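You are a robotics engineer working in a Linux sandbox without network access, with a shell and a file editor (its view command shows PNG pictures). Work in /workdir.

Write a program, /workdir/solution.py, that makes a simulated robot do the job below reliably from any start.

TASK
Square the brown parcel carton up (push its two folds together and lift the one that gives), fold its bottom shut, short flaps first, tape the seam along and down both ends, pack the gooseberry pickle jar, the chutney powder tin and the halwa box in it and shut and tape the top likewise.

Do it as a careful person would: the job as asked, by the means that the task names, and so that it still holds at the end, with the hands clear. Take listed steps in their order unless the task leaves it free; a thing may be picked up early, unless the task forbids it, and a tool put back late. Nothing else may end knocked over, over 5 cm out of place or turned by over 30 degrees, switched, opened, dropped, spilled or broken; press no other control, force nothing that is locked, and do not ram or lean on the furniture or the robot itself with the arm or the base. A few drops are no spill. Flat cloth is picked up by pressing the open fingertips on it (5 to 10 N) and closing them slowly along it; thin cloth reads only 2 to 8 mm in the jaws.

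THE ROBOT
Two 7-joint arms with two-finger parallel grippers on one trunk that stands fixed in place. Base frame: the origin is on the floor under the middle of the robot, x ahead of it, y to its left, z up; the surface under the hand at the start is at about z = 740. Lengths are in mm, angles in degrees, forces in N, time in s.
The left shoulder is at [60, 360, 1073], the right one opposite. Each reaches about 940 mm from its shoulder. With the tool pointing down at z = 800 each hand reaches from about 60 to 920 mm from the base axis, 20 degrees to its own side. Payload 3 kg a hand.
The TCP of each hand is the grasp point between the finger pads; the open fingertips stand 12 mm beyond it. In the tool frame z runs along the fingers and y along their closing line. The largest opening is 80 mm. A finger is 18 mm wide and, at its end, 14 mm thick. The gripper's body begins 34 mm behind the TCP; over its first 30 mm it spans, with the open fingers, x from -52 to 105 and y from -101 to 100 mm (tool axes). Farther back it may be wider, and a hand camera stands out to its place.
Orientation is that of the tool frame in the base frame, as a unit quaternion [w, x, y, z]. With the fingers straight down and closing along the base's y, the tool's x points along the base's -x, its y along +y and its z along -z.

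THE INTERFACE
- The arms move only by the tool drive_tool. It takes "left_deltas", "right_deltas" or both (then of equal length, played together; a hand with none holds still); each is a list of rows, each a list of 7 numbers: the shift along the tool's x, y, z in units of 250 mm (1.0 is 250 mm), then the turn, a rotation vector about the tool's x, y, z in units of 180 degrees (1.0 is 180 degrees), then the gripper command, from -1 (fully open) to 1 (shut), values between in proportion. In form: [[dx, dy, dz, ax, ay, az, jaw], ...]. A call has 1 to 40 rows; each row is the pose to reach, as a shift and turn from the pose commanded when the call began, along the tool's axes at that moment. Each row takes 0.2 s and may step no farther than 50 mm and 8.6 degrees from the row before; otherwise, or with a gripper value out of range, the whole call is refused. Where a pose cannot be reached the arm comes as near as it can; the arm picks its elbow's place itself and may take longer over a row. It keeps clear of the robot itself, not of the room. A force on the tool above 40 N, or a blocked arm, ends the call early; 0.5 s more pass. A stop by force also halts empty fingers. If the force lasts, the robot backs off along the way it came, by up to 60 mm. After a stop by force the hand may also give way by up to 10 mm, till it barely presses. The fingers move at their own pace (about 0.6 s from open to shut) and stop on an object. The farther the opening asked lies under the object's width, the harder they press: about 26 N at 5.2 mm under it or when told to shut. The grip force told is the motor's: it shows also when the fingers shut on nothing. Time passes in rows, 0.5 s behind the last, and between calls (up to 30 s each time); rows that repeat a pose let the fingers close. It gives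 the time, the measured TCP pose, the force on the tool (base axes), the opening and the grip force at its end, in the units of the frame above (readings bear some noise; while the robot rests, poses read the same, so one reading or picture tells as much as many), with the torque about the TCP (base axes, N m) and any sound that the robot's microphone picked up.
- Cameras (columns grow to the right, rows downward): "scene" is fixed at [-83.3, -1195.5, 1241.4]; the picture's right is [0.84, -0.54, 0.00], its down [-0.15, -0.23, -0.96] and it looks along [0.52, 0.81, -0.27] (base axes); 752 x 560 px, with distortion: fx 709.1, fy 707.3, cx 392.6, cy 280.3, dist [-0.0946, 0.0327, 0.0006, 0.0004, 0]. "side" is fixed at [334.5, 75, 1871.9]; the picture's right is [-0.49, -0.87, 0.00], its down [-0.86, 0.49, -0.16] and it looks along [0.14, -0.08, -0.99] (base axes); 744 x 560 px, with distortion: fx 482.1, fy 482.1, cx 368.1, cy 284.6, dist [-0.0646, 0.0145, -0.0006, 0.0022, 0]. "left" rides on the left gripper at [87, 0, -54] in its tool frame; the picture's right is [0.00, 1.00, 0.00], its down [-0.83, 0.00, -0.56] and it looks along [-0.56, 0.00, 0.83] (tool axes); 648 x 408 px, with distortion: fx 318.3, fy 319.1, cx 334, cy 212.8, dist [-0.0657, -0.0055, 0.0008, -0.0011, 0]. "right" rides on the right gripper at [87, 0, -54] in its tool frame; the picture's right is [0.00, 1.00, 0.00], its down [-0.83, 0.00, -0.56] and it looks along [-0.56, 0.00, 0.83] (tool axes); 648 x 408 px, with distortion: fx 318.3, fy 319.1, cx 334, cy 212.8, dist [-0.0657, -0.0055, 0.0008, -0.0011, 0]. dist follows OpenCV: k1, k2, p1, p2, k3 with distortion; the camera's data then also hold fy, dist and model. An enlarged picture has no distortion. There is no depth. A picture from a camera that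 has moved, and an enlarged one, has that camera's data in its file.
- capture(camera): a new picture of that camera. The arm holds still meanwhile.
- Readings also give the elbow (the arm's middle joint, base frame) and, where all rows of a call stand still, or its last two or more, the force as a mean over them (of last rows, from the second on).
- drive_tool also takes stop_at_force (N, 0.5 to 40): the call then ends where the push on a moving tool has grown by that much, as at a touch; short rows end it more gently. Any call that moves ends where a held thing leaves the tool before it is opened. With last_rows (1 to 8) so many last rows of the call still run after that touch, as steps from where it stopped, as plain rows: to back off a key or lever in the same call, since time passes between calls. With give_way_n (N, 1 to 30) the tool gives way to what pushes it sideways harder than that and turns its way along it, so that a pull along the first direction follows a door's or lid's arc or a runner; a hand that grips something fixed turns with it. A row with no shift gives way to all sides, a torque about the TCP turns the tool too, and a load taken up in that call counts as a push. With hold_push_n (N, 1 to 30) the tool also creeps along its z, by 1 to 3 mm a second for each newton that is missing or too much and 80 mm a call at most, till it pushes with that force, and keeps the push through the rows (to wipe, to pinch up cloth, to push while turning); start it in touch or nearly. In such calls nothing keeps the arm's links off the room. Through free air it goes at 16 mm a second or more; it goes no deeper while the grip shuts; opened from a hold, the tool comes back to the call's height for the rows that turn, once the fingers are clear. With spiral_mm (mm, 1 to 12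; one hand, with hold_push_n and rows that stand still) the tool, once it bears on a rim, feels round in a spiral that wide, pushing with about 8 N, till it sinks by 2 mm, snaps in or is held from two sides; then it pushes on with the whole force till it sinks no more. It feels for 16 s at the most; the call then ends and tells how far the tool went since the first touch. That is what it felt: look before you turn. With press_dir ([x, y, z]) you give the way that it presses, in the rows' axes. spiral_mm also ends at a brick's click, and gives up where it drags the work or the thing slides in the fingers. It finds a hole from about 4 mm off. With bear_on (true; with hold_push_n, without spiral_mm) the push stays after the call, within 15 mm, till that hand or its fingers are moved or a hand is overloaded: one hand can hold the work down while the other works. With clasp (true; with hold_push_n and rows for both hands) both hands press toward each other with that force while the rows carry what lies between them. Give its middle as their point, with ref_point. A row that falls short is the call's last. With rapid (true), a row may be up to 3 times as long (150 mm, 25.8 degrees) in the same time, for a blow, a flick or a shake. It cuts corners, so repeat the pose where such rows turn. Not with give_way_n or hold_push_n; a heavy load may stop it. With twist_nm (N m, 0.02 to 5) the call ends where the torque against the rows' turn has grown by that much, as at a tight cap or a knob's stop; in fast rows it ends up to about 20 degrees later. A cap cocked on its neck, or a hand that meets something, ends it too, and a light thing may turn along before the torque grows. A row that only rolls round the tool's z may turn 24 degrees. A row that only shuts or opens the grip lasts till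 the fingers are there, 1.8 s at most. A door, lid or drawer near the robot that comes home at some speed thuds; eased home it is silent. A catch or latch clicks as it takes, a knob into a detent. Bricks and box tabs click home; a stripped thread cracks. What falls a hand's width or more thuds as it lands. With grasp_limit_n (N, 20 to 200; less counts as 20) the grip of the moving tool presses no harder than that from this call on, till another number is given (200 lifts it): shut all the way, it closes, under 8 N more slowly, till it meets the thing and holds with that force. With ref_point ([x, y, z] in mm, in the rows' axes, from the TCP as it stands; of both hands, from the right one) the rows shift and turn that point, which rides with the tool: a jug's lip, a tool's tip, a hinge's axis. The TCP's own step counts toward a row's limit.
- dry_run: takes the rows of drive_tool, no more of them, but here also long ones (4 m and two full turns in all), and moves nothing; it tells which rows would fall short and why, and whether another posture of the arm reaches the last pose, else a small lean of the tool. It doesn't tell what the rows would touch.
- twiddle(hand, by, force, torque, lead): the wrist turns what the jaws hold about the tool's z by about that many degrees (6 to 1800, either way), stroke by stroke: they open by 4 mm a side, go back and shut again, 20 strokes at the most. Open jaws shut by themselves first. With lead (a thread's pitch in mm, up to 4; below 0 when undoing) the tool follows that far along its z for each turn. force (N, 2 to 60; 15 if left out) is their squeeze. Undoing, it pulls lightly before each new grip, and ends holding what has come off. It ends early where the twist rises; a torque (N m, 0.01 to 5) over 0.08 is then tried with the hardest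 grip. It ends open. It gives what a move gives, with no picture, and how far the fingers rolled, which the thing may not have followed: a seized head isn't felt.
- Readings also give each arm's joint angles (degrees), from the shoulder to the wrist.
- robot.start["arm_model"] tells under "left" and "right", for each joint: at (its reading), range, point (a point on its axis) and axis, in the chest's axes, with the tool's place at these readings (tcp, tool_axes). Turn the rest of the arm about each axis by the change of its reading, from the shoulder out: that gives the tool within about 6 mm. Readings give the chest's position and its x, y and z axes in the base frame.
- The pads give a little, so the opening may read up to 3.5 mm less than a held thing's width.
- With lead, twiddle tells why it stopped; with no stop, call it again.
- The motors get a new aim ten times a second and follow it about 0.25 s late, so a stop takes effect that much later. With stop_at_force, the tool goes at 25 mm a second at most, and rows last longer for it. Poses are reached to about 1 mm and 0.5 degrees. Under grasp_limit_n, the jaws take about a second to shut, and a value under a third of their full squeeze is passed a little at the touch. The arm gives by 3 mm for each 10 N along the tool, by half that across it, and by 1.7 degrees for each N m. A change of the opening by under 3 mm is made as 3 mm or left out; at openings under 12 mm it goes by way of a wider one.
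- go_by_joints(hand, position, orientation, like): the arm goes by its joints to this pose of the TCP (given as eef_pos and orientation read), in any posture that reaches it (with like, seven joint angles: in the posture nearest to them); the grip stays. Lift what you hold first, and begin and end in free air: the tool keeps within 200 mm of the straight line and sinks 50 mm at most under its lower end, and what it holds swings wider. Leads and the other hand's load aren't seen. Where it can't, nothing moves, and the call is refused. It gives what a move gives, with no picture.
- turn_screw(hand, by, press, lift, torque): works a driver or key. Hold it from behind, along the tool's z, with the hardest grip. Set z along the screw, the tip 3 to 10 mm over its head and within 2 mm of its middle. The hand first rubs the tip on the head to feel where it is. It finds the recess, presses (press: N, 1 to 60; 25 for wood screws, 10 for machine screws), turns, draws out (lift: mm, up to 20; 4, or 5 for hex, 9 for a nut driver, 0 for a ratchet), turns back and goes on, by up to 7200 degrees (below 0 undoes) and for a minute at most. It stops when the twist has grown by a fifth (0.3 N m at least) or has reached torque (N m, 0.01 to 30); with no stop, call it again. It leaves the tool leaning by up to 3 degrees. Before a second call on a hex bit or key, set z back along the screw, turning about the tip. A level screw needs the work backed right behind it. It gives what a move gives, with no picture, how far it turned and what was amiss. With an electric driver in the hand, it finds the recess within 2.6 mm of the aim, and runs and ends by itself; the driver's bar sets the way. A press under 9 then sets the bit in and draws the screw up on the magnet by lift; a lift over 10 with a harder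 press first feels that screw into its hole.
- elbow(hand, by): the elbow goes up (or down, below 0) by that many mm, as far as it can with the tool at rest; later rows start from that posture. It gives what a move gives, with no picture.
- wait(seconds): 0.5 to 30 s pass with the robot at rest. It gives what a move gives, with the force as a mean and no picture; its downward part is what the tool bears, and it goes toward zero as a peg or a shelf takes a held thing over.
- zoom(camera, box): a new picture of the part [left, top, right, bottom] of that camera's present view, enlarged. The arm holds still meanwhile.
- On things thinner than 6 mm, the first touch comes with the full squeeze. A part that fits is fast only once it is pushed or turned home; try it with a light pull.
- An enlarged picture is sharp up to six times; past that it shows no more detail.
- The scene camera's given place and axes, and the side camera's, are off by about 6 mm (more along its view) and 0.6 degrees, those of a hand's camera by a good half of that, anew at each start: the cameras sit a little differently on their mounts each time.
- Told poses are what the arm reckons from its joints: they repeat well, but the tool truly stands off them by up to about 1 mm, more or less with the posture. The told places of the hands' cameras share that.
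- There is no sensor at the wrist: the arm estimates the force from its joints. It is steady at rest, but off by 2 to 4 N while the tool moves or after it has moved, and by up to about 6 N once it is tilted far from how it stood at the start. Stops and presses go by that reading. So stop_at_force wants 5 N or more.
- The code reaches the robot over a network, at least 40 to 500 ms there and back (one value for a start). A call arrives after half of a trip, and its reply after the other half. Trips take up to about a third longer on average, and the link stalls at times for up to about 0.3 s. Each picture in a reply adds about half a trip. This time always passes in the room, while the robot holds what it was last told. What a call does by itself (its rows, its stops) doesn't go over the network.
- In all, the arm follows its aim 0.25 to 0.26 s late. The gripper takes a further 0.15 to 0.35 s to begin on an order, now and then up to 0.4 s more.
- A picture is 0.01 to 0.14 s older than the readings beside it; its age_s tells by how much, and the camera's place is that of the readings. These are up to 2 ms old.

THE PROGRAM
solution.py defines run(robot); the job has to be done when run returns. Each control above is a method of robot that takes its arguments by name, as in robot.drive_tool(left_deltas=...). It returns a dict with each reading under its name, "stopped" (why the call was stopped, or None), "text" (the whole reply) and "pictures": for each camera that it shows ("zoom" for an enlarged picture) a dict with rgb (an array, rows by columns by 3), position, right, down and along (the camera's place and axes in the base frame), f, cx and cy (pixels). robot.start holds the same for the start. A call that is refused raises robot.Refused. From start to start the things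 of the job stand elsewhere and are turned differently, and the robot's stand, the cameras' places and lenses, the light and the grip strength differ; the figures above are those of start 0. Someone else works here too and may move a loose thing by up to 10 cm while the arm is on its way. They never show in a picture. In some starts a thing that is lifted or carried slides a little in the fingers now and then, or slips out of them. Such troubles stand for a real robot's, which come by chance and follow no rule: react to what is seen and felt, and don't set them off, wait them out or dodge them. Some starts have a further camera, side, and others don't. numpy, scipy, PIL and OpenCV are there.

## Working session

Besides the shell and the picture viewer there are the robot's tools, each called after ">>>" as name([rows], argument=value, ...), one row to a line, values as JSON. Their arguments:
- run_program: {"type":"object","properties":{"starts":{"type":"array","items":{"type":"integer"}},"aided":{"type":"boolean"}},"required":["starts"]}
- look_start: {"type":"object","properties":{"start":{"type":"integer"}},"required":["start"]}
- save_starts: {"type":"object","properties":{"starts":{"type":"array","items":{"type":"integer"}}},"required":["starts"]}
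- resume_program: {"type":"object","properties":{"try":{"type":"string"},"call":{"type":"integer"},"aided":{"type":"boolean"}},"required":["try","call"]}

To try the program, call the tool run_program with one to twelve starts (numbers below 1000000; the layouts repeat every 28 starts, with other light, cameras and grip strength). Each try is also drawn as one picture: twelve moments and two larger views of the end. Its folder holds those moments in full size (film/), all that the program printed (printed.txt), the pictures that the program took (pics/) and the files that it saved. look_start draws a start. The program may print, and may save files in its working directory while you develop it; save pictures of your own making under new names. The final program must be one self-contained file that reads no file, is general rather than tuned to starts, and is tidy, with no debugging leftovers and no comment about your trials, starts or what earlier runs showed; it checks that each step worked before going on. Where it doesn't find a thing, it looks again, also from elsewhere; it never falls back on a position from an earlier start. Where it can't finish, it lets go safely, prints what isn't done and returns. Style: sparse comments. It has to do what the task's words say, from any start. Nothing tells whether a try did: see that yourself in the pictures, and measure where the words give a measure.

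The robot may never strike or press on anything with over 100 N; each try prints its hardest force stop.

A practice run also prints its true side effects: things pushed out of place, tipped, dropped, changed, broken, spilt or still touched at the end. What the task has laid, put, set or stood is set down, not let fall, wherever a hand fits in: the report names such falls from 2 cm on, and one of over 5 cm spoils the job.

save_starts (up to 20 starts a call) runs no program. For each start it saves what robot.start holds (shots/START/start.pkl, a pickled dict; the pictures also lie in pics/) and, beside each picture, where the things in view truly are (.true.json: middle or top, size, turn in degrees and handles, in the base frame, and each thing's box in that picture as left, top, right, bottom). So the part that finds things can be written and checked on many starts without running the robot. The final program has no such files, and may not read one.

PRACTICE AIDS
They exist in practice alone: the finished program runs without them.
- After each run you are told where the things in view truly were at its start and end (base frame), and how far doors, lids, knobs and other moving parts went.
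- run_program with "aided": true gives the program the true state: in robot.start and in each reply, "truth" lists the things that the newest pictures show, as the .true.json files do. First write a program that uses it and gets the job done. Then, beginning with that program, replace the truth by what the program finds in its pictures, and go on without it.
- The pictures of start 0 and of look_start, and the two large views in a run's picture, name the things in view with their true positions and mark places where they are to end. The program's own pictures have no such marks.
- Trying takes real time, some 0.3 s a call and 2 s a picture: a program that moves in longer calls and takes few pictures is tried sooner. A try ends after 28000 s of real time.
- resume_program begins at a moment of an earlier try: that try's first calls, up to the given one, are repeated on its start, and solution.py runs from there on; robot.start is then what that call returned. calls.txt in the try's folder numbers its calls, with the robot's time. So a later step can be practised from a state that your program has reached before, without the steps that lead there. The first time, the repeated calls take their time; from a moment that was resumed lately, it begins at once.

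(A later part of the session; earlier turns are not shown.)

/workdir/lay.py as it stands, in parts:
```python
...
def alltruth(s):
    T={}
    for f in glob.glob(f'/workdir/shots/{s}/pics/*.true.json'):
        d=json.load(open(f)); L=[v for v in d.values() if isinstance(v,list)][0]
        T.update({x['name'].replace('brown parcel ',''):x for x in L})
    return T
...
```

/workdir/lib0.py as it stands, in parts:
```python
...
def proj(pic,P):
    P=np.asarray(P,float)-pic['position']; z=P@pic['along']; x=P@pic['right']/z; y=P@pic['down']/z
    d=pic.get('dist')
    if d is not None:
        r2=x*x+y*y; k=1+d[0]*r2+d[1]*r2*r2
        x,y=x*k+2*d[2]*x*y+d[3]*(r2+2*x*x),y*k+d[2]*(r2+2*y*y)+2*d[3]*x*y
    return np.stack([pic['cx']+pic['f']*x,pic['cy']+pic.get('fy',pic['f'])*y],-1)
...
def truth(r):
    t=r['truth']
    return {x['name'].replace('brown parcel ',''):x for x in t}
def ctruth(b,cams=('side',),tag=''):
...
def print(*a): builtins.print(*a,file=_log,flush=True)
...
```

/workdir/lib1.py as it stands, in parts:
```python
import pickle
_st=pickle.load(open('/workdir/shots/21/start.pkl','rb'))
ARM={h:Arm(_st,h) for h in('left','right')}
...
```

```bash
cd /workdir; for r in 013 027 028 029 033 051 054; do echo "=== $r"; cut -c1-190 runs/${r}_*/log.txt | grep -v '^qL\|^\[' | head -34; done
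```

```text
=== 013
 FL [ 1.2 13.9  1. ] FR [  0.4 -13.5  -1.2] L [490.5 100.1 753.2] R [ 489.8 -258.7  762.3] th [2.4] [489.0, -10.0, 742.0] 0 
15 FL [-0.1 12.4  1. ] FR [  0.8 -10.5  -1.4] L [490.5 100.3 753.2] R [ 490.4 -253.8  792.7] th [15.2] [490.0, -10.0, 742.0] 0 
40 FL [ 0.4 10.7 -2.9] FR [ 0.6 -8.1  1.7] L [489.9  85.5 753.5] R [ 490.9 -240.7  846.9] th [41.0] [489.0, -26.0, 742.0] 0 
60 FL [ 0.9  6.8 -0.8] FR [ 1.1 -3.4  2. ] L [490.5  57.2 755.9] R [ 490.8 -235.   876.6] th [62.5] [490.0, -57.0, 746.0] 2 
75 FL [0.9 4.6 0.5] FR [-2.  -3.2  3.5] L [490.4  41.7 755.8] R [ 491.1 -218.8  890.3] th [78.1] [490.0, -73.0, 747.0] 3 
hold FL [0.6 5.5 0.6] FR [-1.1 -2.8  3.6] L [490.4  41.3 755.8] R [ 490.9 -218.9  890.4] th [78.1] [490.0, -74.0, 747.0] 3 
hold FL [0.4 5.2 0.6] FR [-1.3 -2.8  3.6] L [490.3  41.2 755.8] R [ 490.9 -218.9  890.4] th [78.2] [490.0, -74.0, 747.0] 3 
88 FL [-1.1 10.7  1.1] FR [-1.9 -7.7  4.5] L [490.4  43.7 756.8] R [ 490.8 -190.7  895.4] th [90.7] [490.0, -74.0, 749.0] 4 
70 FL [ 1.1  3.  -1.3] FR [-2.4 -1.6  5. ] L [489.8  41.1 757. ] R [ 490.6 -229.5  887.2] th [73.5] [490.0, -74.0, 747.0] 3 
55 FL [-1.4  6.7 -0.9] FR [-0.6 -2.1  5.2] L [490.3  40.7 755.8] R [ 491.2 -259.4  871.7] th [58.2] [490.0, -73.0, 745.0] 2 
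42 FL [0.6 8.2 0.7] FR [ 1.3 -7.2  5.9] L [490.1  39.9 754.7] R [ 491.3 -282.   852.3] th [44.6] [490.0, -72.0, 743.0] 1 
 FL [ 1.4  1.1 -2.2] FR [-0.7  2.4 -2. ] L [ 490.2   57.9 1005.4] R [ 490.1 -304.6  999.3] th [39.400000000000006] [490.0, -72.0, 742.0] 0 
84 FL [0.9 3.4 0.9] FR [ 0.5 -0.7 -0.8] L [490.4 -30.2 756.1] R [ 490.6 -250.1  892.5] th [83.5] [490.0, -148.0, 743.0] 1 
press FL [ 0.1  6.8 -3.3] FR [-2.7 -6.9  9.5] L [490.4 -28.6 756.4] R [ 491.  -243.2  891.1] th [86.8] [490.0, -148.0, 742.0] 0 
left off FL [-0.1  2.3  0.9] FR [-0.9 -0.1  8.8] L [ 490.6  228.5 1016.6] R [ 490.9 -240.4  891. ] th [87.8] [490.0, -147.0, 742.0] 0 
110 FL [-0.1  2.3  1. ] FR [1.6 0.9 4.1] L [ 490.7  228.7 1016.5] R [ 491.  -183.2  890.4] th [110.2] [490.0, -147.0, 742.0] 0 
140 FL [0.1 2.  0.4] FR [-2.9 -8.6 24.1] L [ 490.3  228.6 1016.8] R [ 492.2 -125.6  857.4] th [135.0] [491.0, -141.0, 742.0] 0 
105 FL [0.1 2.1 0. ] FR [0.6 4.2 5.8] L [ 490.6  228.7 1016.6] R [ 489.8 -195.   893.1] th [106.7] [489.0, -151.0, 742.0] 0 
60 FL [ 0.3  1.6 -0.6] FR [-0.5  1.5 -0.2] L [ 490.7  228.6 1016.6] R [ 489.9 -302.3  883.5] th [62.2] [489.0, -151.0, 742.0] 0 
rest FL [0.2 1.3 1.5] FR [-0.6  1.3 -2.1] L [ 490.8  228.7 1016.5] R [ 490.3 -301.5  943.5] th [62.3] [489.0, -151.0, 742.0] 0 
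=== 027
plan left -28 [-31. -99.  86. 121.  68.  52. 119.] [-82. -59. 104.  89.  58.  78.  81.]
plan left 30 [   6.   46.   82.  120. -101.   93.   34.] [ -8.  69.  85.  88. -69.  86. -37.]
joints left [7.3, 42.3, 79.7, 119.6, -98.2, 89.6, 34.6] None 0.4061600423564701
at FL [ 0.1 -2.  -0.1] FR [-0.2  1.7 -0.6] [489.0, -151.0, 742.0] -90.0 0 bb=0 bt=0 bw=118 fb=0 ft=0 lb=0 lt=0 lw=62 rb=-0 rt=-0 rw=62 
pinch FL [ 1.5 -1.   1.7] FR [-0.5  1.4 -0.4] [486.0, -158.0, 760.0] -87.0 11 bb=-12 bt=0 bw=112 fb=0 ft=4 lb=0 lt=0 lw=68 rb=-0 rt=-0 rw=68 
6.5 20.3
carry FL [-0.3 -1.1 -1.5] FR [ 0.   1.8 -0.6] [425.0, -114.0, 835.0] -97.0 50 bb=-3 bt=0 bw=116 fb=0 ft=2 lb=0 lt=0 lw=64 rb=-0 rt=-0 rw=64 
carry FL [ 0.2 -0.9 -0.5] FR [-0.1  1.2 -0.4] [417.0, -92.0, 868.0] -106.0 69 bb=-2 bt=0 bw=108 fb=0 ft=1 lb=0 lt=0 lw=72 rb=-0 rt=-0 rw=72 
carry FL [ 1.4  1.7 -1.1] FR [ 0.   0.8 -0.3] [422.0, -57.0, 869.0] -115.0 87 bb=-2 bt=0 bw=108 fb=0 ft=1 lb=0 lt=0 lw=72 rb=-0 rt=-0 rw=72 
down FL [1.1 1.8 6. ] FR [-0.1  0.7  0. ] [420.0, -57.0, 863.0] -115.0 90 bb=0 bt=0 bw=108 fb=0 ft=1 lb=0 lt=0 lw=72 rb=-0 rt=-0 rw=72 
off FL [-0.1 -1.5 -0.8] FR [-0.3  0.9 -0.2] [422.0, -55.0, 861.0] -115.0 90 bb=0 bt=-0 bw=108 fb=0 ft=1 lb=0 lt=0 lw=72 rb=-0 rt=-0 rw=72 
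(array([423.7, -55.7, 861.3]), array([[-0.4, -0. ,  0.9],
       [-0.9,  0. , -0.4],
       [-0. , -1. , -0. ]]), 71.8)
=== 028
plan left 38 [-50.  39.  80. 119.  19.  53.  81.] [-33.  49.  67. 122.  15.  36.  76.]
joints left [-49.3, 37.5, 79.5, 118.5, 20.6, 53.4, 79.3] None 0.26975560994171033
plan right 6 [  1. -40.   4. 168.  74.  49.  69.] [  7.  -8.  10. 160. 108.  39.  35.]
joints right [1.5, -39.8, 3.9, 167.8, 74.3, 48.4, 68.7] None 0.34775106356295754
(0, 32) FL [1.5 7.4 4.4] FR [-1.9 -4.8  4. ] [417.0, -62.0, 861.0] -117.0 90 bb=0 bt=0 bw=99 fb=0 ft=1 lb=16 lt=0 lw=81 rb=15 rt=-0 rw=81 
(array([ 475.3, -103.8,  740. ]), array([-0.5, -0.9, -0. ]), array([ 0.9, -0.5, -0. ]), 81.0)
(17, 22) FL [ 1.3  7.5 10.2] FR [-1.4 -4.2  8.8] [416.0, -63.0, 861.0] -118.0 90 bb=-2 bt=0 bw=97 fb=-2 ft=1 lb=39 lt=0 lw=83 rb=39 rt=-0 rw=83 
(array([ 474.8, -103.9,  740. ]), array([-0.5, -0.9, -0. ]), array([ 0.9, -0.5, -0. ]), 82.9)
(17, 5) FL [-0.7  4.3 29.2] FR [ 1.8 -0.6 26.2] [416.0, -63.0, 861.0] -118.0 90 bb=-6 bt=0 bw=97 fb=-6 ft=1 lb=57 lt=0 lw=83 rb=55 rt=-0 rw=83 
(array([ 475.4, -104. ,  740. ]), array([-0.5, -0.9, -0. ]), array([ 0.9, -0.5, -0. ]), 83.3)
(17, -7) FL [2.  6.2 5.5] FR [-0.9 -0.4  6.2] [417.0, -68.0, 861.0] -117.0 90 bb=-1 bt=-1 bw=94 fb=-1 ft=1 lb=57 lt=0 lw=86 rb=51 rt=-0 rw=86 stopped in row 2 (right hand): the force on the 
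(array([ 478.3, -104.4,  740. ]), array([-0.5, -0.9, -0. ]), array([ 0.9, -0.5,  0. ]), 86.5)
=== 029
(17, 30) FL [-0.5  2.7  0.4] FR [-1.3  0.4 -0.3] [415.0, -72.0, 861.0] -118.0 90 bb=-1 bt=-0 bw=90 fb=-1 ft=0 lb=37 lt=0 lw=90 rb=36 rt=-0 rw=90 
(-5, 45) FL [0.3 2.2 0.8] FR [-1.4  1.3 -0.4] [415.0, -71.0, 861.0] -118.0 90 bb=-1 bt=-0 bw=90 fb=-1 ft=0 lb=30 lt=0 lw=90 rb=26 rt=-0 rw=90 
(17, 20) FL [0.3 4.5 5. ] FR [-3.3 -0.9  6.5] [416.0, -71.0, 861.0] -118.0 90 bb=-1 bt=0 bw=90 fb=-1 ft=0 lb=48 lt=0 lw=90 rb=43 rt=-0 rw=90 
(18, 10) FL [-0.6  1.  13.1] FR [-2.6  2.2 13.2] [416.0, -71.0, 861.0] -118.0 90 bb=-1 bt=0 bw=90 fb=-1 ft=-0 lb=67 lt=0 lw=90 rb=65 rt=-0 rw=90 
(18, 3) FL [1.  2.9 9. ] FR [-1.6  0.4  9.4] [416.0, -71.0, 861.0] -118.0 90 bb=-1 bt=0 bw=90 fb=-1 ft=0 lb=84 lt=0 lw=90 rb=85 rt=-0 rw=90 
(18, -3) FL [-0.6  0.3  8.8] FR [-0.7  3.1 10. ] [416.0, -71.0, 861.0] -118.0 90 bb=-1 bt=0 bw=90 fb=-1 ft=0 lb=100 lt=0 lw=90 rb=104 rt=-0 rw=90 
(18, 10) FL [0.4 4.3 1.5] FR [-1.7 -1.8 -1.4] [416.0, -71.0, 861.0] -118.0 90 bb=-1 bt=0 bw=90 fb=-1 ft=0 lb=72 lt=0 lw=90 rb=71 rt=-0 rw=90 
(18, 25) FL [-0.2  2.1  1.5] FR [ 1.3  1.  -2.5] [415.0, -72.0, 861.0] -117.0 90 bb=-1 bt=0 bw=90 fb=-1 ft=0 lb=50 lt=0 lw=90 rb=52 rt=-0 rw=90 
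(-5, 45) FL [ 0.4  1.1 -0.1] FR [ 0.   3.1 -2.3] [415.0, -72.0, 861.0] -117.0 90 bb=-1 bt=0 bw=90 fb=-1 ft=0 lb=50 lt=0 lw=90 rb=52 rt=-0 rw=90 
rest FL [2.  1.4 0. ] FR [-0.6  1.2 -0.5] [415.0, -72.0, 861.0] -117.0 90 bb=-1 bw=90 fb=-1 lb=50 lt=0 lw=90 rb=52 rt=-0 rw=90 
=== 033
plan left 56 [-20.  30.  82. 102. -31.  75.  42.] [ -7.  43.  61. 113. -48.  54.  52.]
joints left [-19.0, 27.5, 79.6, 102.5, -28.3, 74.1, 40.6] None 0.666795362463741
reach FL [ 0.4 -0.7 -0.8] FR [-3.8  2.4 -1.3] [415.0, -72.0, 861.0] -117.0 90 bb=-1 bt=0 bw=90 fb=-1 ft=0 lb=50 lt=0 lw=90 rb=52 rt=-0 rw=90 
30 FL [ 1.2 -0.3  2.7] FR [-3.4  2.7 -1. ] [421.0, -64.0, 861.0] -118.0 90 bb=-1 bt=0 bw=92 fb=-1 ft=0 lb=66 lt=-0 lw=88 rb=63 rt=0 rw=88 
hold FL [-1.3 -2.1  9.8] FR [-2.8  1.6 -1.4] [424.0, -59.0, 861.0] -119.0 90 bb=-1 bt=1 bw=93 fb=-1 ft=0 lb=100 lt=-0 lw=87 rb=106 rt=0 rw=87 
plan right 49 [  30.   39.  -38.   63.   46.  128. -149.] [  48.   32.  -38.  105.   44.   96. -160.]
joints right [27.1, 37.8, -32.0, 63.5, 42.6, 126.1, -147.5] None 0.5963481005604099
SHORT t: 166.8
left_eef_pos: [452.6, -90.8, 935.3]
left_orientation: [0.001, 0.235, 0.972, 0.001]
left_ft_force: [0.2, 1.3, -1.4]
left_torque: [-0.14, -0.03, -0.01]
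left_grip_width: 80.2
left_grasp_force: 0.1
left_joint angles: [-9.2, 36.7, 64.1, 113.5, -40.5, 55.9, 47.8]
left_elbow: [287.2, 321.9, 1305.0]
left hand out of reach, approached as far as the arm can: row 1 (row 1: the arm would meet the oth
left up FL [ 0.2  1.3 -1.4] FR [-1.2  1.2 11.9] [428.0, -61.0, 861.0] -119.0 90 bb=90 bt=4 bw=93 fb=-1 ft=0 lb=90 lt=-0 lw=87 rb=90 rt=0 rw=87 short left
plan left 24 [-48.  61. 123. 145. -88.  75.  84.] [ -29.   62.   84.  134. -117.   61.   93.]
joints left [-48.9, 59.6, 123.4, 145.1, -87.1, 74.2, 83.9] None 0.5887966549242677
rest FL [ 1.  -1.3 -0.6] FR [ 0.1  2.1 -1.8] [408.0, -49.0, 861.0] -122.0 90 bb=48 bt=0 bw=92 fb=44 ft=1 lb=88 lt=-0 lw=88 rb=88 rt=0 rw=88 
=== 051
plan left 34 [ -9.  16.  33. 114.  40.  66.  61.] [-11.  43.  32. 115.  78.  62.  70.]
joints left [-10.0, 16.6, 33.8, 113.9, 39.4, 65.9, 60.7] None 0.25537966714113974
plan right 2 [-12. -47.  32. 172.  87.  49.  76.] [-34.  36.  27. 126.  65.  74.  67.]
joints right [-10.0, -46.0, 30.2, 171.7, 86.0, 47.4, 76.8] None 0.293053784057392
turned FL [0.8 0.9 0.3] FR [-0.1  1.  -0.9] [378.0, -99.0, 861.0] -94.0 90 bb=90 bt=1 bw=91 fb=90 lb=90 lt=-0 lw=89 rb=90 rt=0 rw=89 
(array([ 449.4, -105. ,  740. ]), array([-0.1, -1. , -0. ]), array([ 1. , -0.1,  0. ]), 88.6)
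squeeze FL [ 1.8 12.8  3.2] FR [-0.7 -9.6  0.2] [378.0, -103.0, 862.0] -93.0 90 bb=90 bt=1 bw=91 fb=90 ft=1 lb=90 lt=-0 lw=89 rb=90 rt=0 rw=89 
(0, 12) FL [0.1 9.6 0.4] FR [ 0.2 -9.9 -0.5] [379.0, -103.0, 873.0] -93.0 90 bb=90 bt=1 bw=91 fb=90 ft=1 lb=90 lt=-0 lw=89 rb=90 rt=0 rw=89 
(np.float64(0.5), 12) FL [-1.5 11.1  1. ] FR [-0.8 -6.5 -0.1] [435.0, -106.0, 969.0] -93.0 134 bb=90 bt=1 bw=91 fb=90 ft=1 lb=90 lt=-0 lw=89 rb=90 rt=0 rw=89 
(np.float64(1.0), 12) FL [-0.5  8.6  3.5] FR [ 0.8 -7.5  0.7] [522.0, -110.0, 938.0] -93.0 178 bb=90 bt=1 bw=91 fb=90 lb=90 lt=-0 lw=89 rb=90 rt=0 rw=89 
(1, 0) FL [-0.7  9.8  3. ] FR [-0.2 -8.2  1.2] [523.0, -110.0, 926.0] -93.0 178 bb=90 bt=1 bw=91 fb=90 lb=90 lt=-0 lw=89 rb=90 rt=0 rw=89 
plan left -3 [-27. -87.  91. 135.  67.  35. 116.] [-85. -64. 108.  90.  63.  74.  95.]
plan left 40 [ 25.   1.  41. 134. -79.  49.  32.] [  8.  44.  45.  92. -35.  58. -34.]
joints left [18.4, 1.3, 47.6, 133.6, -79.4, 48.9, 31.7] None 0.8539873487555881
at FL [-1.  -3.1  0.6] FR [ 0.3  0.9 -1.2] [541.0, -103.0, 885.0] -95.0 180 bb=90 bt=1 bw=91 fb=90 ft=1 lb=90 lt=0 lw=89 rb=90 rt=0 rw=89 
pinch FL [-0.2 -2.4  0. ] FR [ 0.3  0.9 -1.3] [574.0, -106.0, 893.0] -95.0 167 bb=90 bt=1 bw=91 fb=90 ft=-1 lb=90 lt=0 lw=89 rb=90 rt=0 rw=89 
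5.3 20.0
carry FL [-1.6  0.4 -0.5] FR [-0.2  1.  -0.7] [578.0, -106.0, 883.0] -95.0 139 bb=90 bt=1 bw=91 fb=90 ft=-4 lb=90 lt=0 lw=89 rb=90 rt=0 rw=89 
carry FL [2.2 1.9 8.4] FR [ 0.8  0.7 -0.7] [600.0, -109.0, 861.0] -96.0 123 bb=90 bt=1 bw=91 fb=90 ft=10 lb=90 lt=0 lw=89 rb=90 rt=0 rw=89 
carry FL [ 0.   7.6 24.1] FR [ 0.9  0.8 -1.3] [556.0, -109.0, 792.0] -98.0 86 bb=90 bt=1 bw=91 fb=90 ft=9 lb=90 lt=0 lw=89 rb=90 rt=0 rw=89 
down FL [ 1.7  0.4 10.1] FR [ 1.7  1.3 -1.5] [561.0, -109.0, 791.0] -98.0 80 bb=90 bt=1 bw=91 fb=90 ft=21 lb=90 lt=0 lw=89 rb=90 rt=0 rw=89 stopped in row 4 (left hand): the force on the too
off FL [ 0.  -0.7 -1.4] FR [ 0.7  1.1 -1. ] [555.0, -108.0, 792.0] -98.0 90 bb=90 bt=1 bw=91 fb=90 ft=11 lb=90 lt=0 lw=89 rb=90 rt=0 rw=89 
=== 054
plan left 42 [-34. -51.  88. 132.  50.  43.  17.] [-56. -50. 114. 127.  63.  44.   8.]
joints left [-34.4, -49.2, 88.6, 131.9, 49.0, 42.0, 17.3] None 0.5585028572771918
plan right 60 [ -14.   27.   42.   97.   -4.   82. -143.] [  -7.   34.   32.  113.  -21.   44. -135.]
joints right [-13.6, 27.1, 41.4, 97.2, -4.1, 81.9, -143.1] None 0.5746948088089822
in FL [0.1 0.1 0.2] FR [-0.8  1.1  0.4] [558.0, -109.0, 792.0] -98.0 89 bb=90 bt=1 bw=91 fb=90 ft=11 lb=90 lt=0 lw=89 rb=90 rt=0 rw=89 
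30 FL [ 4.8 -0.2  2. ] FR [-3.5  2.3  3.5] [554.0, -107.0, 792.0] -98.0 90 bb=90 bt=-27 bw=91 fb=90 ft=-29 lb=90 lt=0 lw=89 rb=90 rt=0 rw=89 
60 FL [ 4.1 -3.   3.7] FR [-0.8  2.6  4.5] [554.0, -107.0, 792.0] -98.0 90 bb=90 bt=-57 bw=91 fb=90 ft=-59 lb=90 lt=0 lw=89 rb=90 rt=0 rw=89 
90 FL [-1.4  2.5  6.1] FR [2.1 0.4 5. ] [554.0, -107.0, 792.0] -98.0 90 bb=90 bt=-88 bw=91 fb=90 ft=-88 lb=90 lt=0 lw=89 rb=90 rt=0 rw=89 
110 FL [ 2.4 -2.4  5.9] FR [-1.3  0.4  7.3] [554.0, -107.0, 792.0] -98.0 90 bb=90 bt=-108 bw=91 fb=90 ft=-106 lb=90 lt=0 lw=89 rb=90 rt=0 rw=89 
118 FL [ 1.  -0.3  6.8] FR [-0.2  0.   5.9] [554.0, -107.0, 792.0] -98.0 90 bb=90 bt=-116 bw=91 fb=90 ft=-114 lb=90 lt=0 lw=89 rb=90 rt=0 rw=89 
45 FL [0.1 0.7 0.7] FR [ 0.4  0.6 -1. ] [554.0, -108.0, 792.0] -98.0 90 bb=90 bt=-59 bw=91 fb=90 ft=-58 lb=90 lt=0 lw=89 rb=90 rt=0 rw=89 
off FL [1.3 0.7 0.7] FR [ 0.2  0.  -0.7] [554.0, -108.0, 792.0] -98.0 90 bb=90 bt=-59 bw=91 fb=90 ft=-58 lb=90 lt=0 lw=89 rb=90 rt=0 rw=89 
(array([482.5, -99.6, 740. ]), array([-0.1, -1. , -0. ]), array([-1. ,  0.1,  0. ]), 88.7)
```

```bash
cd /workdir; for r in 044 045 046; do echo "=== $r"; f=$(ls -d runs/${r}_*)/solution.py; awk '/^def run/{p=1} p' $f | cut -c1-300; cut -c1-150 $(dirname $f)/log.txt | tail -30; done; ls runs/04[3-6]_start21/pics | grep zoom | head -20
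```

```text
=== 044
def run(robot):
    b=Bot(robot); c,e,n,th=ufit(alltr(b)); print(c,e,n,th)
    M=toolM(18); G=lambda s,z,ps,y=0:gunpose(c+e*s+n*y+UP*(174+z),e,ps,M)
    b.go(left=[(b.cmd['left'][0]-UP*4,)],right=[G(-122,-42,4)],step=10); st(b,e,'free')
    for s in(-118,-115,-113,-111,-109,-106,-103,-99,-95):
        b.go(right=[G(s,-42,4)]); st(b,e,s)
    gstate(b,'pried')
    b.go(right=[G(-128,-25,4)],step=10); st(b,e,'free'); gstate(b,'free')
    b.go(right=[G(-100,-25,4)],step=30); st(b,e,'quick')
    b.go(right=[G(-140,-10,4)],step=10); st(b,e,'free'); gstate(b,'free')
    b.go(right=[G(-95,-10,4)],step=48); st(b,e,'quicker'); gstate(b,'quicker')
    b.go(right=[G(-140,-10,4)],step=10); st(b,e,'free'); gstate(b,'free'); state(b)
[459.  -82.9 740. ] [-0.6 -0.8  0. ] [ 0.8 -0.6 -0. ] 88.6
free R [-2.5 -1.1 -6. ] L [-0.5  0.  14.6] T 0.07 22.0 [] None
-118 R [-1.8 -0.9 -4.8] L [ 0.2  0.5 14.6] T -0.06 22.0 [] None
-115 R [-3.  -0.5 -5.6] L [-0.   0.2 14.6] T 0.21 22.0 [] None
-113 R [-4.7 -0.1 -6.5] L [ 0.1  0.4 14.8] T 0.72 22.0 [] None
-111 R [-5.  -0.3 -6.8] L [ 0.2 -0.2 14.9] T 0.88 22.0 [] None
-109 R [-5.1 -0.7 -6. ] L [ 0.7  1.  14.6] T 0.77 22.0 [] None
-106 R [-5.7  0.7 -5.7] L [ 0.1  0.3 14.8] T 0.96 22.4 [] None
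-103 R [-4.3  0.3 -6.1] L [-0.2 -0.1 15.2] T 0.77 22.8 [] None
-99 R [-4.4 -0.3 -5.9] L [ 0.2  0.5 15. ] T 0.82 23.2 [] None
-95 R [-5.3 -0.6 -4.4] L [ 0.2  0.2 14.9] T 0.75 23.6 ['heard: rip'] None
pried [ 524.4   11.3 1061.9] F [ 2.5  4.7 -4.4] T [0.72, -0.28, 0.57] w 23.6 19.6  c[-42.8  21.5  13.8] h[ 44.6  -4.2 -13.7] ['heard: rip'] 
free R [ 0.5  0.3 -6.8] L [ 0.   0.1 14.7] T 0.34 22.0 [] None
free [ 543.1   37.2 1079.1] F [ 0.  -0.6 -6.8] T [0.42, 0.01, 0.28] w 22.0 19.5  c[-46.   17.4  14.9] h[ 42.9   0.  -13.6] [] 
quick R [-4.8 -1.  -3.5] L [-0.4 -0.3 15. ] T 0.88 23.2 [] None
free R [ 0.2  0.8 -5.4] L [ 0.2  0.5 15.4] T 0.13 22.0 [] None
free [ 549.8   46.8 1094.5] F [ 0.6 -0.6 -5.4] T [0.35, 0.28, 0.49] w 22.0 20.0  c[-47.4  17.6  15.4] h[ 41.4  -0.3 -13.8] [] 
quicker R [-6.7  0.9 -3.6] L [-1.2 -0.4 14.6] T 0.67 23.6 ['heard: rip'] None
quicker [ 524.6   11.9 1095. ] F [ 4.6  5.  -3.6] T [0.71, -0.15, 0.69] w 23.6 19.9  c[-47.1  20.6  14.3] h[ 41.4  -4.1 -13.8] ['heard: rip'] 
free R [ 0.3  0.2 -4.7] L [ 0.3  0.9 14.2] T 0.05 22.0 [] None
free [ 549.8   47.3 1094.2] F [ 0.  -0.4 -4.7] T [0.06, 0.0, 0.44] w 22.0 20.1  c[-49.1  17.   15.6] h[ 40.8   0.2 -13.3] [] 
 FL [ 0.6 -0.8 14.2] FR [ 0.  -0.4 -4.7] [401.0, -41.0, 861.0] -125.0 90 bb=90 bt=1 bw=91 fb=90 ft=2 lb=90 lw=89 rb=90 rt=0 rw=89 
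=== 045
def run(robot):
    b=Bot(robot); c,e,n,th=ufit(alltr(b)); print(c,e,n,th)
    b.go(left=[(V(420,250,1150),DOWN,56)])
    G=rot(UP,10); p=V(520,-380,769)+G@V(-47,-17.5,0); R=G@toolM(17)
    b.go(right=[(b.cmd['right'][0]+UP*60,),(p+UP*330,R)]); print(qs(b),b.last['stopped'])
    b.go(right=[(p+UP*30,R)],step=30); gstate(b,'above')
    b.go(right=[(p,R)],step=6); gstate(b,'down')
    b.go(right=[(p,R,56)]*3); b.go(right=[(p+UP*250,R)]); gunT(b)
    P={h:flip_path(c,238.5,c,245,262,g,20,N=4) for h,g in(('left',-1),('right',1))}
    for h,g in(('left',-1),('right',1)):
        p,R=P[h][0]; pre=(p+g*e*25,R); hi=(p+g*e*45+UP*250,R)
        m,q=plan(b,h,[hi,pre]+P[h][::2]); joints(b,h,*hi,q)
    b.go(**{h:[(P[h][0][0]+g*e*25,P[h][0][1],56)] for h,g in(('left',-1),('right',1))})
    b.go(**{h:[(P[h][0][0]+g*e*2,)] for h,g in(('left',-1),('right',1))},step=8); state(b,'near',('side','scene'))
    def mv(i,j):
        Q={}
        for h in HH:
            a=(*b.cmd[h],b.jaw[h]); Q[h]=[]
            for k in range(i,j):
                nx=(*P[h][k],b.jaw[h]); Q[h]+=b.seg(a,nx,n=2); a=nx
        b.rows(Q,clasp=True,hold_push_n=8); print([l for l in sounds(b) if l][:6]); T=state(b,j,('side','scene')); print(qs(b), [(b.pose(h)[0]-P[h][j-1][0]) for h in HH])
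    for i,j in((1,5),(5,13),(13,21),(21,29)):
        mv(i,j)
        if b.last['stopped']: return
[464.7 -86.  740. ] [-0.5 -0.9  0. ] [ 0.9 -0.5 -0. ] 88.6
qL[-25. -41.  33. 138.  21.  78.  -3.] qR[-42. -38.  31. 149.  33.  52. -41.] None
above [ 476.  -404.5  798.5] F [-2.1  0.7  1. ] T [-0.12, -0.23, 0.01] w 0.0 15.5  c[-28.5   6.7  39.6] h[ 45.2 -49.6  16.9] [] stopped in row 10 (rig
down [ 477.4 -405.8  769.4] F [-1.9  1.7  0.8] T [-0.33, -0.14, 0.05] w 0.0 15.7  c[-37.2   4.9  11.9] h[ 35.  -53.6 -10.5] [] 
 blue tape gun {'centre': [522.0, -412.0, 769.0], 'size': [307.0, 125.0, 58.0], 'yaw': 46.0, 'tilt': 0, 'foot_top_z': [740.0, 798.0], 'handles': [[469
plan left 38 [ -28.   13.   51.  108.   36.   74. -112.] [-13.  41.  39. 119.  48.  45.  44.]
joints left [-26.7, 13.0, 49.6, 108.2, 35.7, 74.6, -111.9] None 0.4269791443881785
plan right 6 [-22. -63.  28. 168.  73.  68. -91.] [-54.  25.  62. 156. 118.  33.  -1.]
joints right [-20.0, -62.4, 26.6, 167.8, 72.2, 66.2, -90.1] None 0.6909232464119642
near FL [1.7 1.8 0.9] FR [-0.6 -1.8  1.3] [404.0, -47.0, 861.0] -121.0 90 bb=90 bt=2 bw=91 fb=90 ft=2 lb=90 lt=-0 lw=89 rb=90 rt=0 rw=89 
["left joints allow a turn about the tool's z of: [140.0, -250.0]", "right joints allow a turn about the tool's z of: [260.0, -110.0]", 'stops so far:
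5 FL [ 4.9  8.  -1.2] FR [-4.  -6.  -1.3] [405.0, -48.0, 861.0] -120.0 90 bb=90 bt=1 bw=91 fb=90 ft=1 lb=90 lt=-0 lw=89 rb=90 rt=0 rw=89 
qL[ -16.   34.   45.  118.   30.   47. -119.] qR[ -30.  -16.   57.  164.  118.   37. -138.] [array([1.3, 0.5, 0.3]), array([0.8, 0.3, 0.1])]
["left joints allow a turn about the tool's z of: [170.0, -210.0]", "right joints allow a turn about the tool's z of: [220.0, -170.0]", 'stops so far:
13 FL [3.1 8.8 4.5] FR [-2.9 -8.   1.2] [412.0, -75.0, 861.0] -97.0 90 bb=90 bt=0 bw=91 fb=90 ft=1 lb=90 lw=89 rb=90 rt=0 rw=89 
qL[-27.  37.  48. 122.  57.  61. -92.] qR[ -43.   18.   40.  140.   66.   71. -104.] [array([ 0.1, -0. ,  0.8]), array([ 1.7, -0.2,  0.7])]
["left joints allow a turn about the tool's z of: [180.0, -150.0]", "right joints allow a turn about the tool's z of: [150.0, -170.0]", 'stops so far:
21 FL [2.  8.9 1.5] FR [ 0.1 -7.6 -1.3] [377.0, -71.0, 883.0] -97.0 99 bb=90 bt=-1 bw=91 fb=90 ft=2 lb=90 lw=89 rb=90 rt=0 rw=89 
qL[-32.  30.  55. 136. 100.  45. -28.] qR[-43.   8.  43. 156. 105.  65. -30.] [array([-0.9,  0.5, -0.6]), array([1. , 0.4, 0. ])]
["left joints allow a turn about the tool's z of: [320.0, -80.0]", "right joints allow a turn about the tool's z of: [100.0, -220.0]", 'stops so far: 
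29 FL [3.2 7.1 2.4] FR [-3.2 -5.6  0.7] [361.0, -38.0, 861.0] -113.0 90 bb=90 bt=-0 bw=91 fb=90 ft=1 lb=90 lt=-0 lw=89 rb=90 rt=0 rw=89 
qL[-13.  36.  39. 120.  50.  49.  46.] qR[-35.   3.  48. 161. 115.  46.  18.] [array([-0.1,  0.7,  0. ]), array([0.6, 0.4, 0.6])]
=== 046
def run(robot):
    b=Bot(robot); c,e,n,th=ufit(alltr(b)); print(c,e,n,th)
    P={h:flip_path(c,238.5,c,245,262,g,20,N=4)[0] for h,g in(('left',-1),('right',1))}
    def mv(i,z,**kw):
        b.go(**{h:[(P[h][0]-g*e*i+UP*z,P[h][1])] for h,g in(('left',-1),('right',1))},step=3,**kw); b.last=b.r.wait(seconds=.5); state(b,(i,z))
    for w in((-2,0),(1,0),(3,0),(3,3),(3,10),(3,20),(3,10),(3,0),(6,0),(6,3),(6,10),(6,20)): mv(*w)
[464.7 -86.  740. ] [-0.5 -0.9 -0. ] [ 0.9 -0.5 -0. ] 88.6
(-2, 0) FL [-1.7  2.   0.9] FR [-0.4 -0.8  1.7] [404.0, -47.0, 861.0] -121.0 90 bb=90 bt=2 bw=91 fb=90 ft=2 lb=90 lt=-0 lw=89 rb=90 rt=0 rw=89 
(1, 0) FL [3.4 1.7 1.3] FR [-2.1 -3.3  1. ] [403.0, -48.0, 861.0] -120.0 90 bb=90 bt=1 bw=91 fb=90 ft=2 lb=90 lt=-0 lw=89 rb=90 rt=0 rw=89 
(3, 0) FL [4.8 7.5 2.5] FR [-3.6 -6.6  1.8] [403.0, -47.0, 861.0] -120.0 90 bb=90 bt=1 bw=91 fb=90 ft=2 lb=90 lt=-0 lw=89 rb=90 rt=0 rw=89 
(3, 3) FL [3.3 8.3 1.3] FR [-3.1 -6.1  0.1] [403.0, -47.0, 861.0] -120.0 90 bb=90 bt=1 bw=91 fb=90 ft=1 lb=90 lt=-0 lw=89 rb=90 rt=0 rw=89 
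(3, 10) FL [ 4.5  6.3 -0.2] FR [-2.7 -6.5 -0.6] [403.0, -47.0, 861.0] -120.0 90 bb=90 bt=1 bw=91 fb=90 ft=1 lb=90 lt=-0 lw=89 rb=90 rt=0 rw=89 
(3, 20) FL [2.8 6.4 0.8] FR [-4.  -5.9 -1.3] [403.0, -47.0, 861.0] -120.0 90 bb=90 bt=1 bw=91 fb=90 ft=1 lb=90 lt=-0 lw=89 rb=90 rt=0 rw=89 
(3, 10) FL [2.2 5.9 0.7] FR [-4.2 -5.   1.1] [403.0, -47.0, 861.0] -120.0 90 bb=90 bt=1 bw=91 fb=90 ft=1 lb=90 lt=-0 lw=89 rb=90 rt=0 rw=89 
(3, 0) FL [4.3 6.4 2. ] FR [-4.4 -6.6  0.8] [403.0, -47.0, 861.0] -120.0 90 bb=90 bt=1 bw=91 fb=90 ft=1 lb=90 lt=-0 lw=89 rb=90 rt=0 rw=89 
(6, 0) FL [ 6.4 13.4  0.7] FR [ -6.6 -10.8   0.6] [403.0, -47.0, 861.0] -120.0 90 bb=90 bt=1 bw=91 fb=90 ft=1 lb=90 lt=-0 lw=89 rb=90 rt=0 rw=89 
(6, 3) FL [ 6.7 12.8  2. ] FR [ -7.  -10.1   0. ] [403.0, -47.0, 861.0] -120.0 90 bb=90 bt=1 bw=91 fb=90 ft=1 lb=90 lt=-0 lw=89 rb=90 rt=0 rw=89 
(6, 10) FL [ 6.  12.2  1.2] FR [ -6.6 -10.8  -0.5] [403.0, -47.0, 861.0] -120.0 90 bb=90 bt=1 bw=91 fb=90 ft=1 lb=90 lt=-0 lw=89 rb=90 rt=0 rw=89 
(6, 20) FL [ 6.5 11.4  0.9] FR [ -7.6 -10.1  -1.8] [403.0, -47.0, 861.0] -120.0 90 bb=90 bt=1 bw=91 fb=90 ft=1 lb=90 lt=-0 lw=89 rb=90 rt=0 rw=89 
285_zoom.json
285_zoom.png
292_zoom.json
292_zoom.png
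190_zoom.json
190_zoom.png
294_zoom.json
294_zoom.png
```

```bash
mkdir -p /workdir/p /workdir/dev; cd /workdir; cat > p/00_base.py <<'EOF'
"""Erect a flat carton, tape its bottom, pack three items and tape its top.

Carton axes: e runs along its length (to the robot's right), n across it (away from the robot).
Lengths are in mm, angles in degrees. A hand pose is (position, rotation matrix[, opening]).
"""
import math

import cv2
import numpy as np
from scipy.optimize import least_squares
from scipy.spatial.transform import Rotation

TABLE = 740.0
HANDS = ('left', 'right')
SIDE = {'left': -1, 'right': 1}


class Failed(Exception):
    """A step could not be done."""


# ---------------------------------------------------------------- geometry

def V(*a):
    return np.array(a, float)


def sind(a):
    return math.sin(math.radians(a))


def cosd(a):
    return math.cos(math.radians(a))


def wrap(a, period=360):
    return (a + period / 2) % period - period / 2


def unit(v):
    return np.asarray(v, float) / np.linalg.norm(v)


def heading(a):
    return V(cosd(a), sind(a), 0)


def azimuth(v):
    return math.degrees(math.atan2(v[1], v[0]))


def rot(axis, deg):
    return cv2.Rodrigues(unit(axis) * math.radians(deg))[0]


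def rotvec(R):
    return Rotation.from_matrix(R).as_rotvec()


def frame(z, x):
    """Tool axes with the fingers along z and the camera towards x."""
    z = unit(z)
    x = unit(x - z * (x @ z))
    return np.column_stack([x, np.cross(z, x), z])


def tip_at(point, R, x=0.0, y=0.0):
    """Hand pose that puts the point (x, y) of the fingertips' end face at point."""
    return point - R @ V(x, y, 12), R


def shifted(pose, by):
    return (pose[0] + by, *pose[1:])


def between(a, b, rows):
    turn = rotvec(a[1].T @ b[1])
    return [(a[0] + (b[0] - a[0]) * t, a[1] @ cv2.Rodrigues(turn * t)[0]) for t in np.arange(1, rows + 1) / rows]


def row_count(a, b, step, turn):
    angle = math.degrees(np.linalg.norm(rotvec(a[1].T @ b[1])))
    return max(1, math.ceil(np.linalg.norm(b[0] - a[0]) / step), math.ceil(angle / turn))


X, Y, UP = np.eye(3)
DOWN = frame(-UP, -X)


class Spot:
    """A place and heading on the table."""

    def __init__(self, x, y, yaw):
        self.c, self.yaw = V(x, y, TABLE), yaw
        self.e, self.n = heading(yaw), heading(yaw + 90)

    def at(self, s=0.0, n=0.0, z=0.0):
        return self.c + self.e * s + self.n * n + UP * z

    def moved(self, s=0.0, n=0.0):
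        return Spot(*self.at(s, n)[:2], self.yaw)


EOF
cat > p/10_arm.py <<'EOF'
# ---------------------------------------------------------------- arms

class Arm:
    """Kinematics of one arm, used to choose postures."""

    def __init__(self, start, hand):
        model, chest = start['arm_model'][hand], np.array(start['chest axes'], float).T
        origin = np.array(start['chest position'], float)
        self.zero = np.array(model['at'], float)
        self.low, self.high = np.array(model['range'], float).T
        self.points = np.array(model['point'], float) @ chest.T + origin
        self.axes = np.array([unit(chest @ a) for a in np.array(model['axis'], float)])
        self.tcp = chest @ np.array(model['tcp'], float) + origin
        self.tool = Rotation.from_matrix(chest @ np.array(model['tool_axes'], float).T).as_matrix()
        self.skew = np.array([np.cross(np.eye(3), a) for a in self.axes])

    def forward(self, q):
        a = np.radians(q - self.zero)[:, None, None]
        turns = np.eye(3) + np.sin(a) * self.skew + (1 - np.cos(a)) * (self.skew @ self.skew)
        R, t, points, axes = np.eye(3), np.zeros(3), np.empty((7, 3)), np.empty((7, 3))
        for i in range(7):
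            points[i], axes[i] = R @ self.points[i] + t, R @ self.axes[i]
            R = R @ turns[i]
            t = points[i] - R @ self.points[i]
        return R @ self.tcp + t, R @ self.tool, points, axes

    def solve(self, q, pose, relax=2, steps=20):
        """Joint angles near q for the pose, and their distance from the limits (below 0: not reached)."""
        for i in range(relax + steps):
            p, R, points, axes = self.forward(q)
            miss = np.r_[(pose[0] - p) / 300, cv2.Rodrigues(pose[1] @ R.T)[0][:, 0]]
            if i >= relax and np.linalg.norm(miss) < 2e-3:
                return q, float(np.minimum(q - self.low, self.high - q).min())
            J = np.vstack([np.cross(axes, p - points).T / 300, axes.T])
            inverse = J.T @ np.linalg.inv(J @ J.T + 1e-4 * np.eye(6))
            move = inverse @ miss
            if i < relax:
                inward = -0.06 * ((2 * q - self.low - self.high) / (self.high - self.low)) ** 5
                move += inward - inverse @ (J @ inward)
            move *= min(1.0, 0.35 / max(1e-9, abs(move).max()))
            q = np.clip(q + np.degrees(move), self.low, self.high)
        return q, -100 * float(np.linalg.norm(miss))

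    def follow(self, q, way):
        """Postures along the way, and the smallest margin met."""
        q, worst = self.solve(np.array(q, float), way[0], steps=60)
        postures = [q]
        for a, b in zip(way, way[1:]):
            for pose in between(a, b, row_count(a, b, 70, 20)):
                q, margin = self.solve(q, pose)
                worst = min(worst, margin)
            postures.append(q)
        return postures, worst


EOF
cat > dev/geo.py <<'EOF'
import pickle,builtins,json,glob
exec(open('/workdir/p/00_base.py').read()); exec(open('/workdir/p/10_arm.py').read())
np.set_printoptions(precision=1, suppress=True, linewidth=200)
ST=pickle.load(open('/workdir/shots/21/start.pkl','rb'))
ARM={h:Arm(ST,h) for h in HANDS}
def hand_spheres(w=40):
    S=[]
    for z in(3,-12,-27):
        for y in(-1,1): S.append((0,y*(w/2+8),z,9))
    for y in np.linspace(-81,81,7):
        for z in(-54,-80): S.append((0,y,z,22))
    S+=[(-36,0,-66,19),(89,0,-69,21),(62,0,-82,10),(45,0,-95,10),(0,0,-125,46),(0,0,-160,46)]
    return np.array(S,float)
def spheres(h,q,w=40):
    p,R,P,A=ARM[h].forward(np.array(q,float)); g=SIDE[h]
    sh,el,wr,fl=P[0],P[3],P[4],P[6]; u=unit(P[2]-sh); f=A[4]*np.sign(A[4]@(wr-el)); b=A[5]*g; z=R[:,2]
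    S=[(*(sh-UP*k),65) for k in(0,100,200,300)]+[(*(sh+A[1]*k),58) for k in(-75,75)]
    S+=[(*(sh+u*k),58) for k in(110,170,230)]+[(*(el+A[3]*k),55) for k in(-58,0,58)]
    S+=[(*(wr-f*k),54) for k in(320,265,220)]+[(*(wr-f*180+b*50),42)]+[(*(wr-f*k+b*o),28) for k,o in((140,80),(100,88),(55,95))]
    S+=[(*(wr+b*30),50),(*(wr+b*82),50),(*(wr-b*5),45)]
    w7=p-z*210
    S+=[(*(w7-z*35),46),(*w7,46),(*(w7+z*15),46)]
    H=hand_spheres(w); H=np.c_[H[:,:3]@R.T+p,H[:,3]]
    return np.vstack([np.array(S),H])
def gap(a,b):
    d=np.linalg.norm(a[:,None,:3]-b[None,:,:3],axis=2)-a[:,None,3]-b[None,:,3]; return d.min()
def load(f):
    d=json.load(open(f.replace('.png','.json')))
    for k in('position','right','down','along','dist'):
        if k in d: d[k]=np.array(d[k],float)
    d['rgb']=cv2.imread(f)[...,::-1].copy(); return d
def proj(pic,P):
    P=np.asarray(P,float)-pic['position']; z=P@pic['along']; x=P@pic['right']/z; y=P@pic['down']/z
    d=pic.get('dist')
    if d is not None:
        r2=x*x+y*y; k=1+d[0]*r2+d[1]*r2*r2
        x,y=x*k+2*d[2]*x*y+d[3]*(r2+2*x*x),y*k+d[2]*(r2+2*y*y)+2*d[3]*x*y
    return np.stack([pic['cx']+pic['f']*x,pic['cy']+pic.get('fy',pic['f'])*y],-1)
def alltruth(s):
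    T={}
    for f in glob.glob(f'/workdir/shots/{s}/pics/*.true.json'):
        T.update({x['name'].replace('brown parcel ',''):x for x in json.load(open(f))['things']})
    return T
EOF
cat > dev/t1.py <<'EOF'
exec(open('/workdir/dev/geo.py').read())
ims=[]
for s,cam in((21,'side'),(3,'side'),(0,'scene')):
    st=pickle.load(open(f'shots/{s}/start.pkl','rb')); pic=st['pictures'][cam]; im=pic['rgb'][...,::-1].copy()
    for h in HANDS:
        for x in spheres(h,st[h+'_joint angles'],80):
            d=(x[:3]-pic['position'])@pic['along']
            if d>100: cv2.circle(im,tuple(int(v) for v in proj(pic,x[:3])),int(x[3]*pic['f']/d),(0,0,255),1)
    ims.append(cv2.resize(im,(660,492)))
cv2.imwrite('view/m.png',np.hstack(ims))
print(gap(spheres('left',[-36,-44.5,76,119,50,83,-5.5]),spheres('right',[-14,26,41,128,-20,39,-131])))
print(gap(spheres('left',[-9.2,36.7,64.1,113.5,-40.5,55.9,47.8]),spheres('right',[48,32,-38,105,44,96,-160])))
print(gap(spheres('left',[-66,-56,106,105,59,68,79]),spheres('right',[0,48,21,33,14,133,38])))
print(gap(spheres('left',[-78,-43,108,115,60,65,59]),spheres('right',[-51,-5,42,135,40,119,-19])))
for s in range(28):
    T=alltruth(s); print(s,[ (T[k]['centre'][:2]) for k in('gooseberry pickle jar','chutney powder tin','halwa box') if k in T],T.get('carton leaflet',{}).get('centre'),T.get('carton leaflet',{}).get('yaw'),T.get('blue tape gun',{}).get('centre'),[k for k in T if 'shirt' in k])
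EOF
python3 dev/t1.py
```

```text
2.3374132322128816
6.696637977132667
34.80949716763453
107.95983221840368
0 [[520.0, 349.0], [560.0, 269.0], [600.0, 188.0]] [834.0, -346.0, 873.0] -101.0 [518.0, -354.0, 769.0] []
1 [[596.0, 6.0], [597.0, 96.0], [598.0, 186.0]] [758.0, -527.0, 873.0] -97.0 [460.0, -538.0, 769.0] ['yellow school t-shirt']
2 [[614.0, 47.0], [671.0, 117.0], [728.0, 187.0]] None None [597.0, -544.0, 769.0] []
3 [[429.0, 109.0], [508.0, 151.0], [588.0, 192.0]] None None [568.0, -503.0, 769.0] []
4 [[487.0, 149.0], [540.0, 222.0], [593.0, 295.0]] None None [594.0, -433.0, 769.0] []
5 [[569.0, 321.0], [592.0, 234.0], [615.0, 147.0]] None None [581.0, -390.0, 769.0] []
6 [[562.0, 189.0], [503.0, 121.0], [444.0, 52.0]] None None None []
7 [[736.0, 161.0], [650.0, 187.0], [563.0, 213.0]] None None [619.0, -463.0, 769.0] []
8 [[541.0, 244.0], [629.0, 261.0], [717.0, 278.0]] None None [620.0, -380.0, 769.0] []
9 [[672.0, 163.0], [583.0, 177.0], [494.0, 190.0]] None None None []
10 [[590.0, 184.0], [679.0, 172.0], [768.0, 160.0]] None None [617.0, -482.0, 769.0] []
11 [[619.0, 295.0], [677.0, 226.0], [734.0, 156.0]] None None None []
12 [[618.0, -25.0], [563.0, 47.0], [508.0, 118.0]] None None [513.0, -588.0, 769.0] []
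13 [[521.0, 119.0], [598.0, 165.0], [675.0, 211.0]] None None [655.0, -458.0, 769.0] []
14 [[423.0, 83.0], [513.0, 90.0], [603.0, 97.0]] None None [570.0, -580.0, 769.0] []
15 [[528.0, 151.0], [523.0, 241.0], [518.0, 331.0]] None None None []
16 [[543.0, 198.0], [621.0, 155.0], [700.0, 111.0]] None None [567.0, -530.0, 769.0] []
17 [[719.0, 83.0], [633.0, 107.0], [546.0, 130.0]] None None None []
18 [[552.0, 243.0], [626.0, 192.0], [700.0, 141.0]] None None None []
19 [[813.0, 200.0], [793.0, 288.0], [773.0, 376.0]] None None [720.0, -380.0, 769.0] []
20 [[745.0, 182.0], [658.0, 204.0], [570.0, 225.0]] None None [666.0, -485.0, 769.0] []
21 [[606.0, 249.0], [529.0, 295.0], [452.0, 341.0]] None None None []
22 [[537.0, 245.0], [556.0, 157.0], [575.0, 69.0]] None None [550.0, -429.0, 769.0] []
23 [[466.0, 227.0], [502.0, 144.0], [538.0, 61.0]] None None [570.0, -530.0, 769.0] []
24 [[632.0, 260.0], [599.0, 177.0], [566.0, 93.0]] None None None []
25 [[827.0, 166.0], [740.0, 141.0], [653.0, 117.0]] None None [641.0, -523.0, 769.0] []
26 [[632.0, 26.0], [721.0, 41.0], [810.0, 56.0]] None None None []
27 [[694.0, 268.0], [607.0, 246.0], [520.0, 224.0]] [855.0, -381.0, 873.0] -96.0 [554.0, -439.0, 769.0] []
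```

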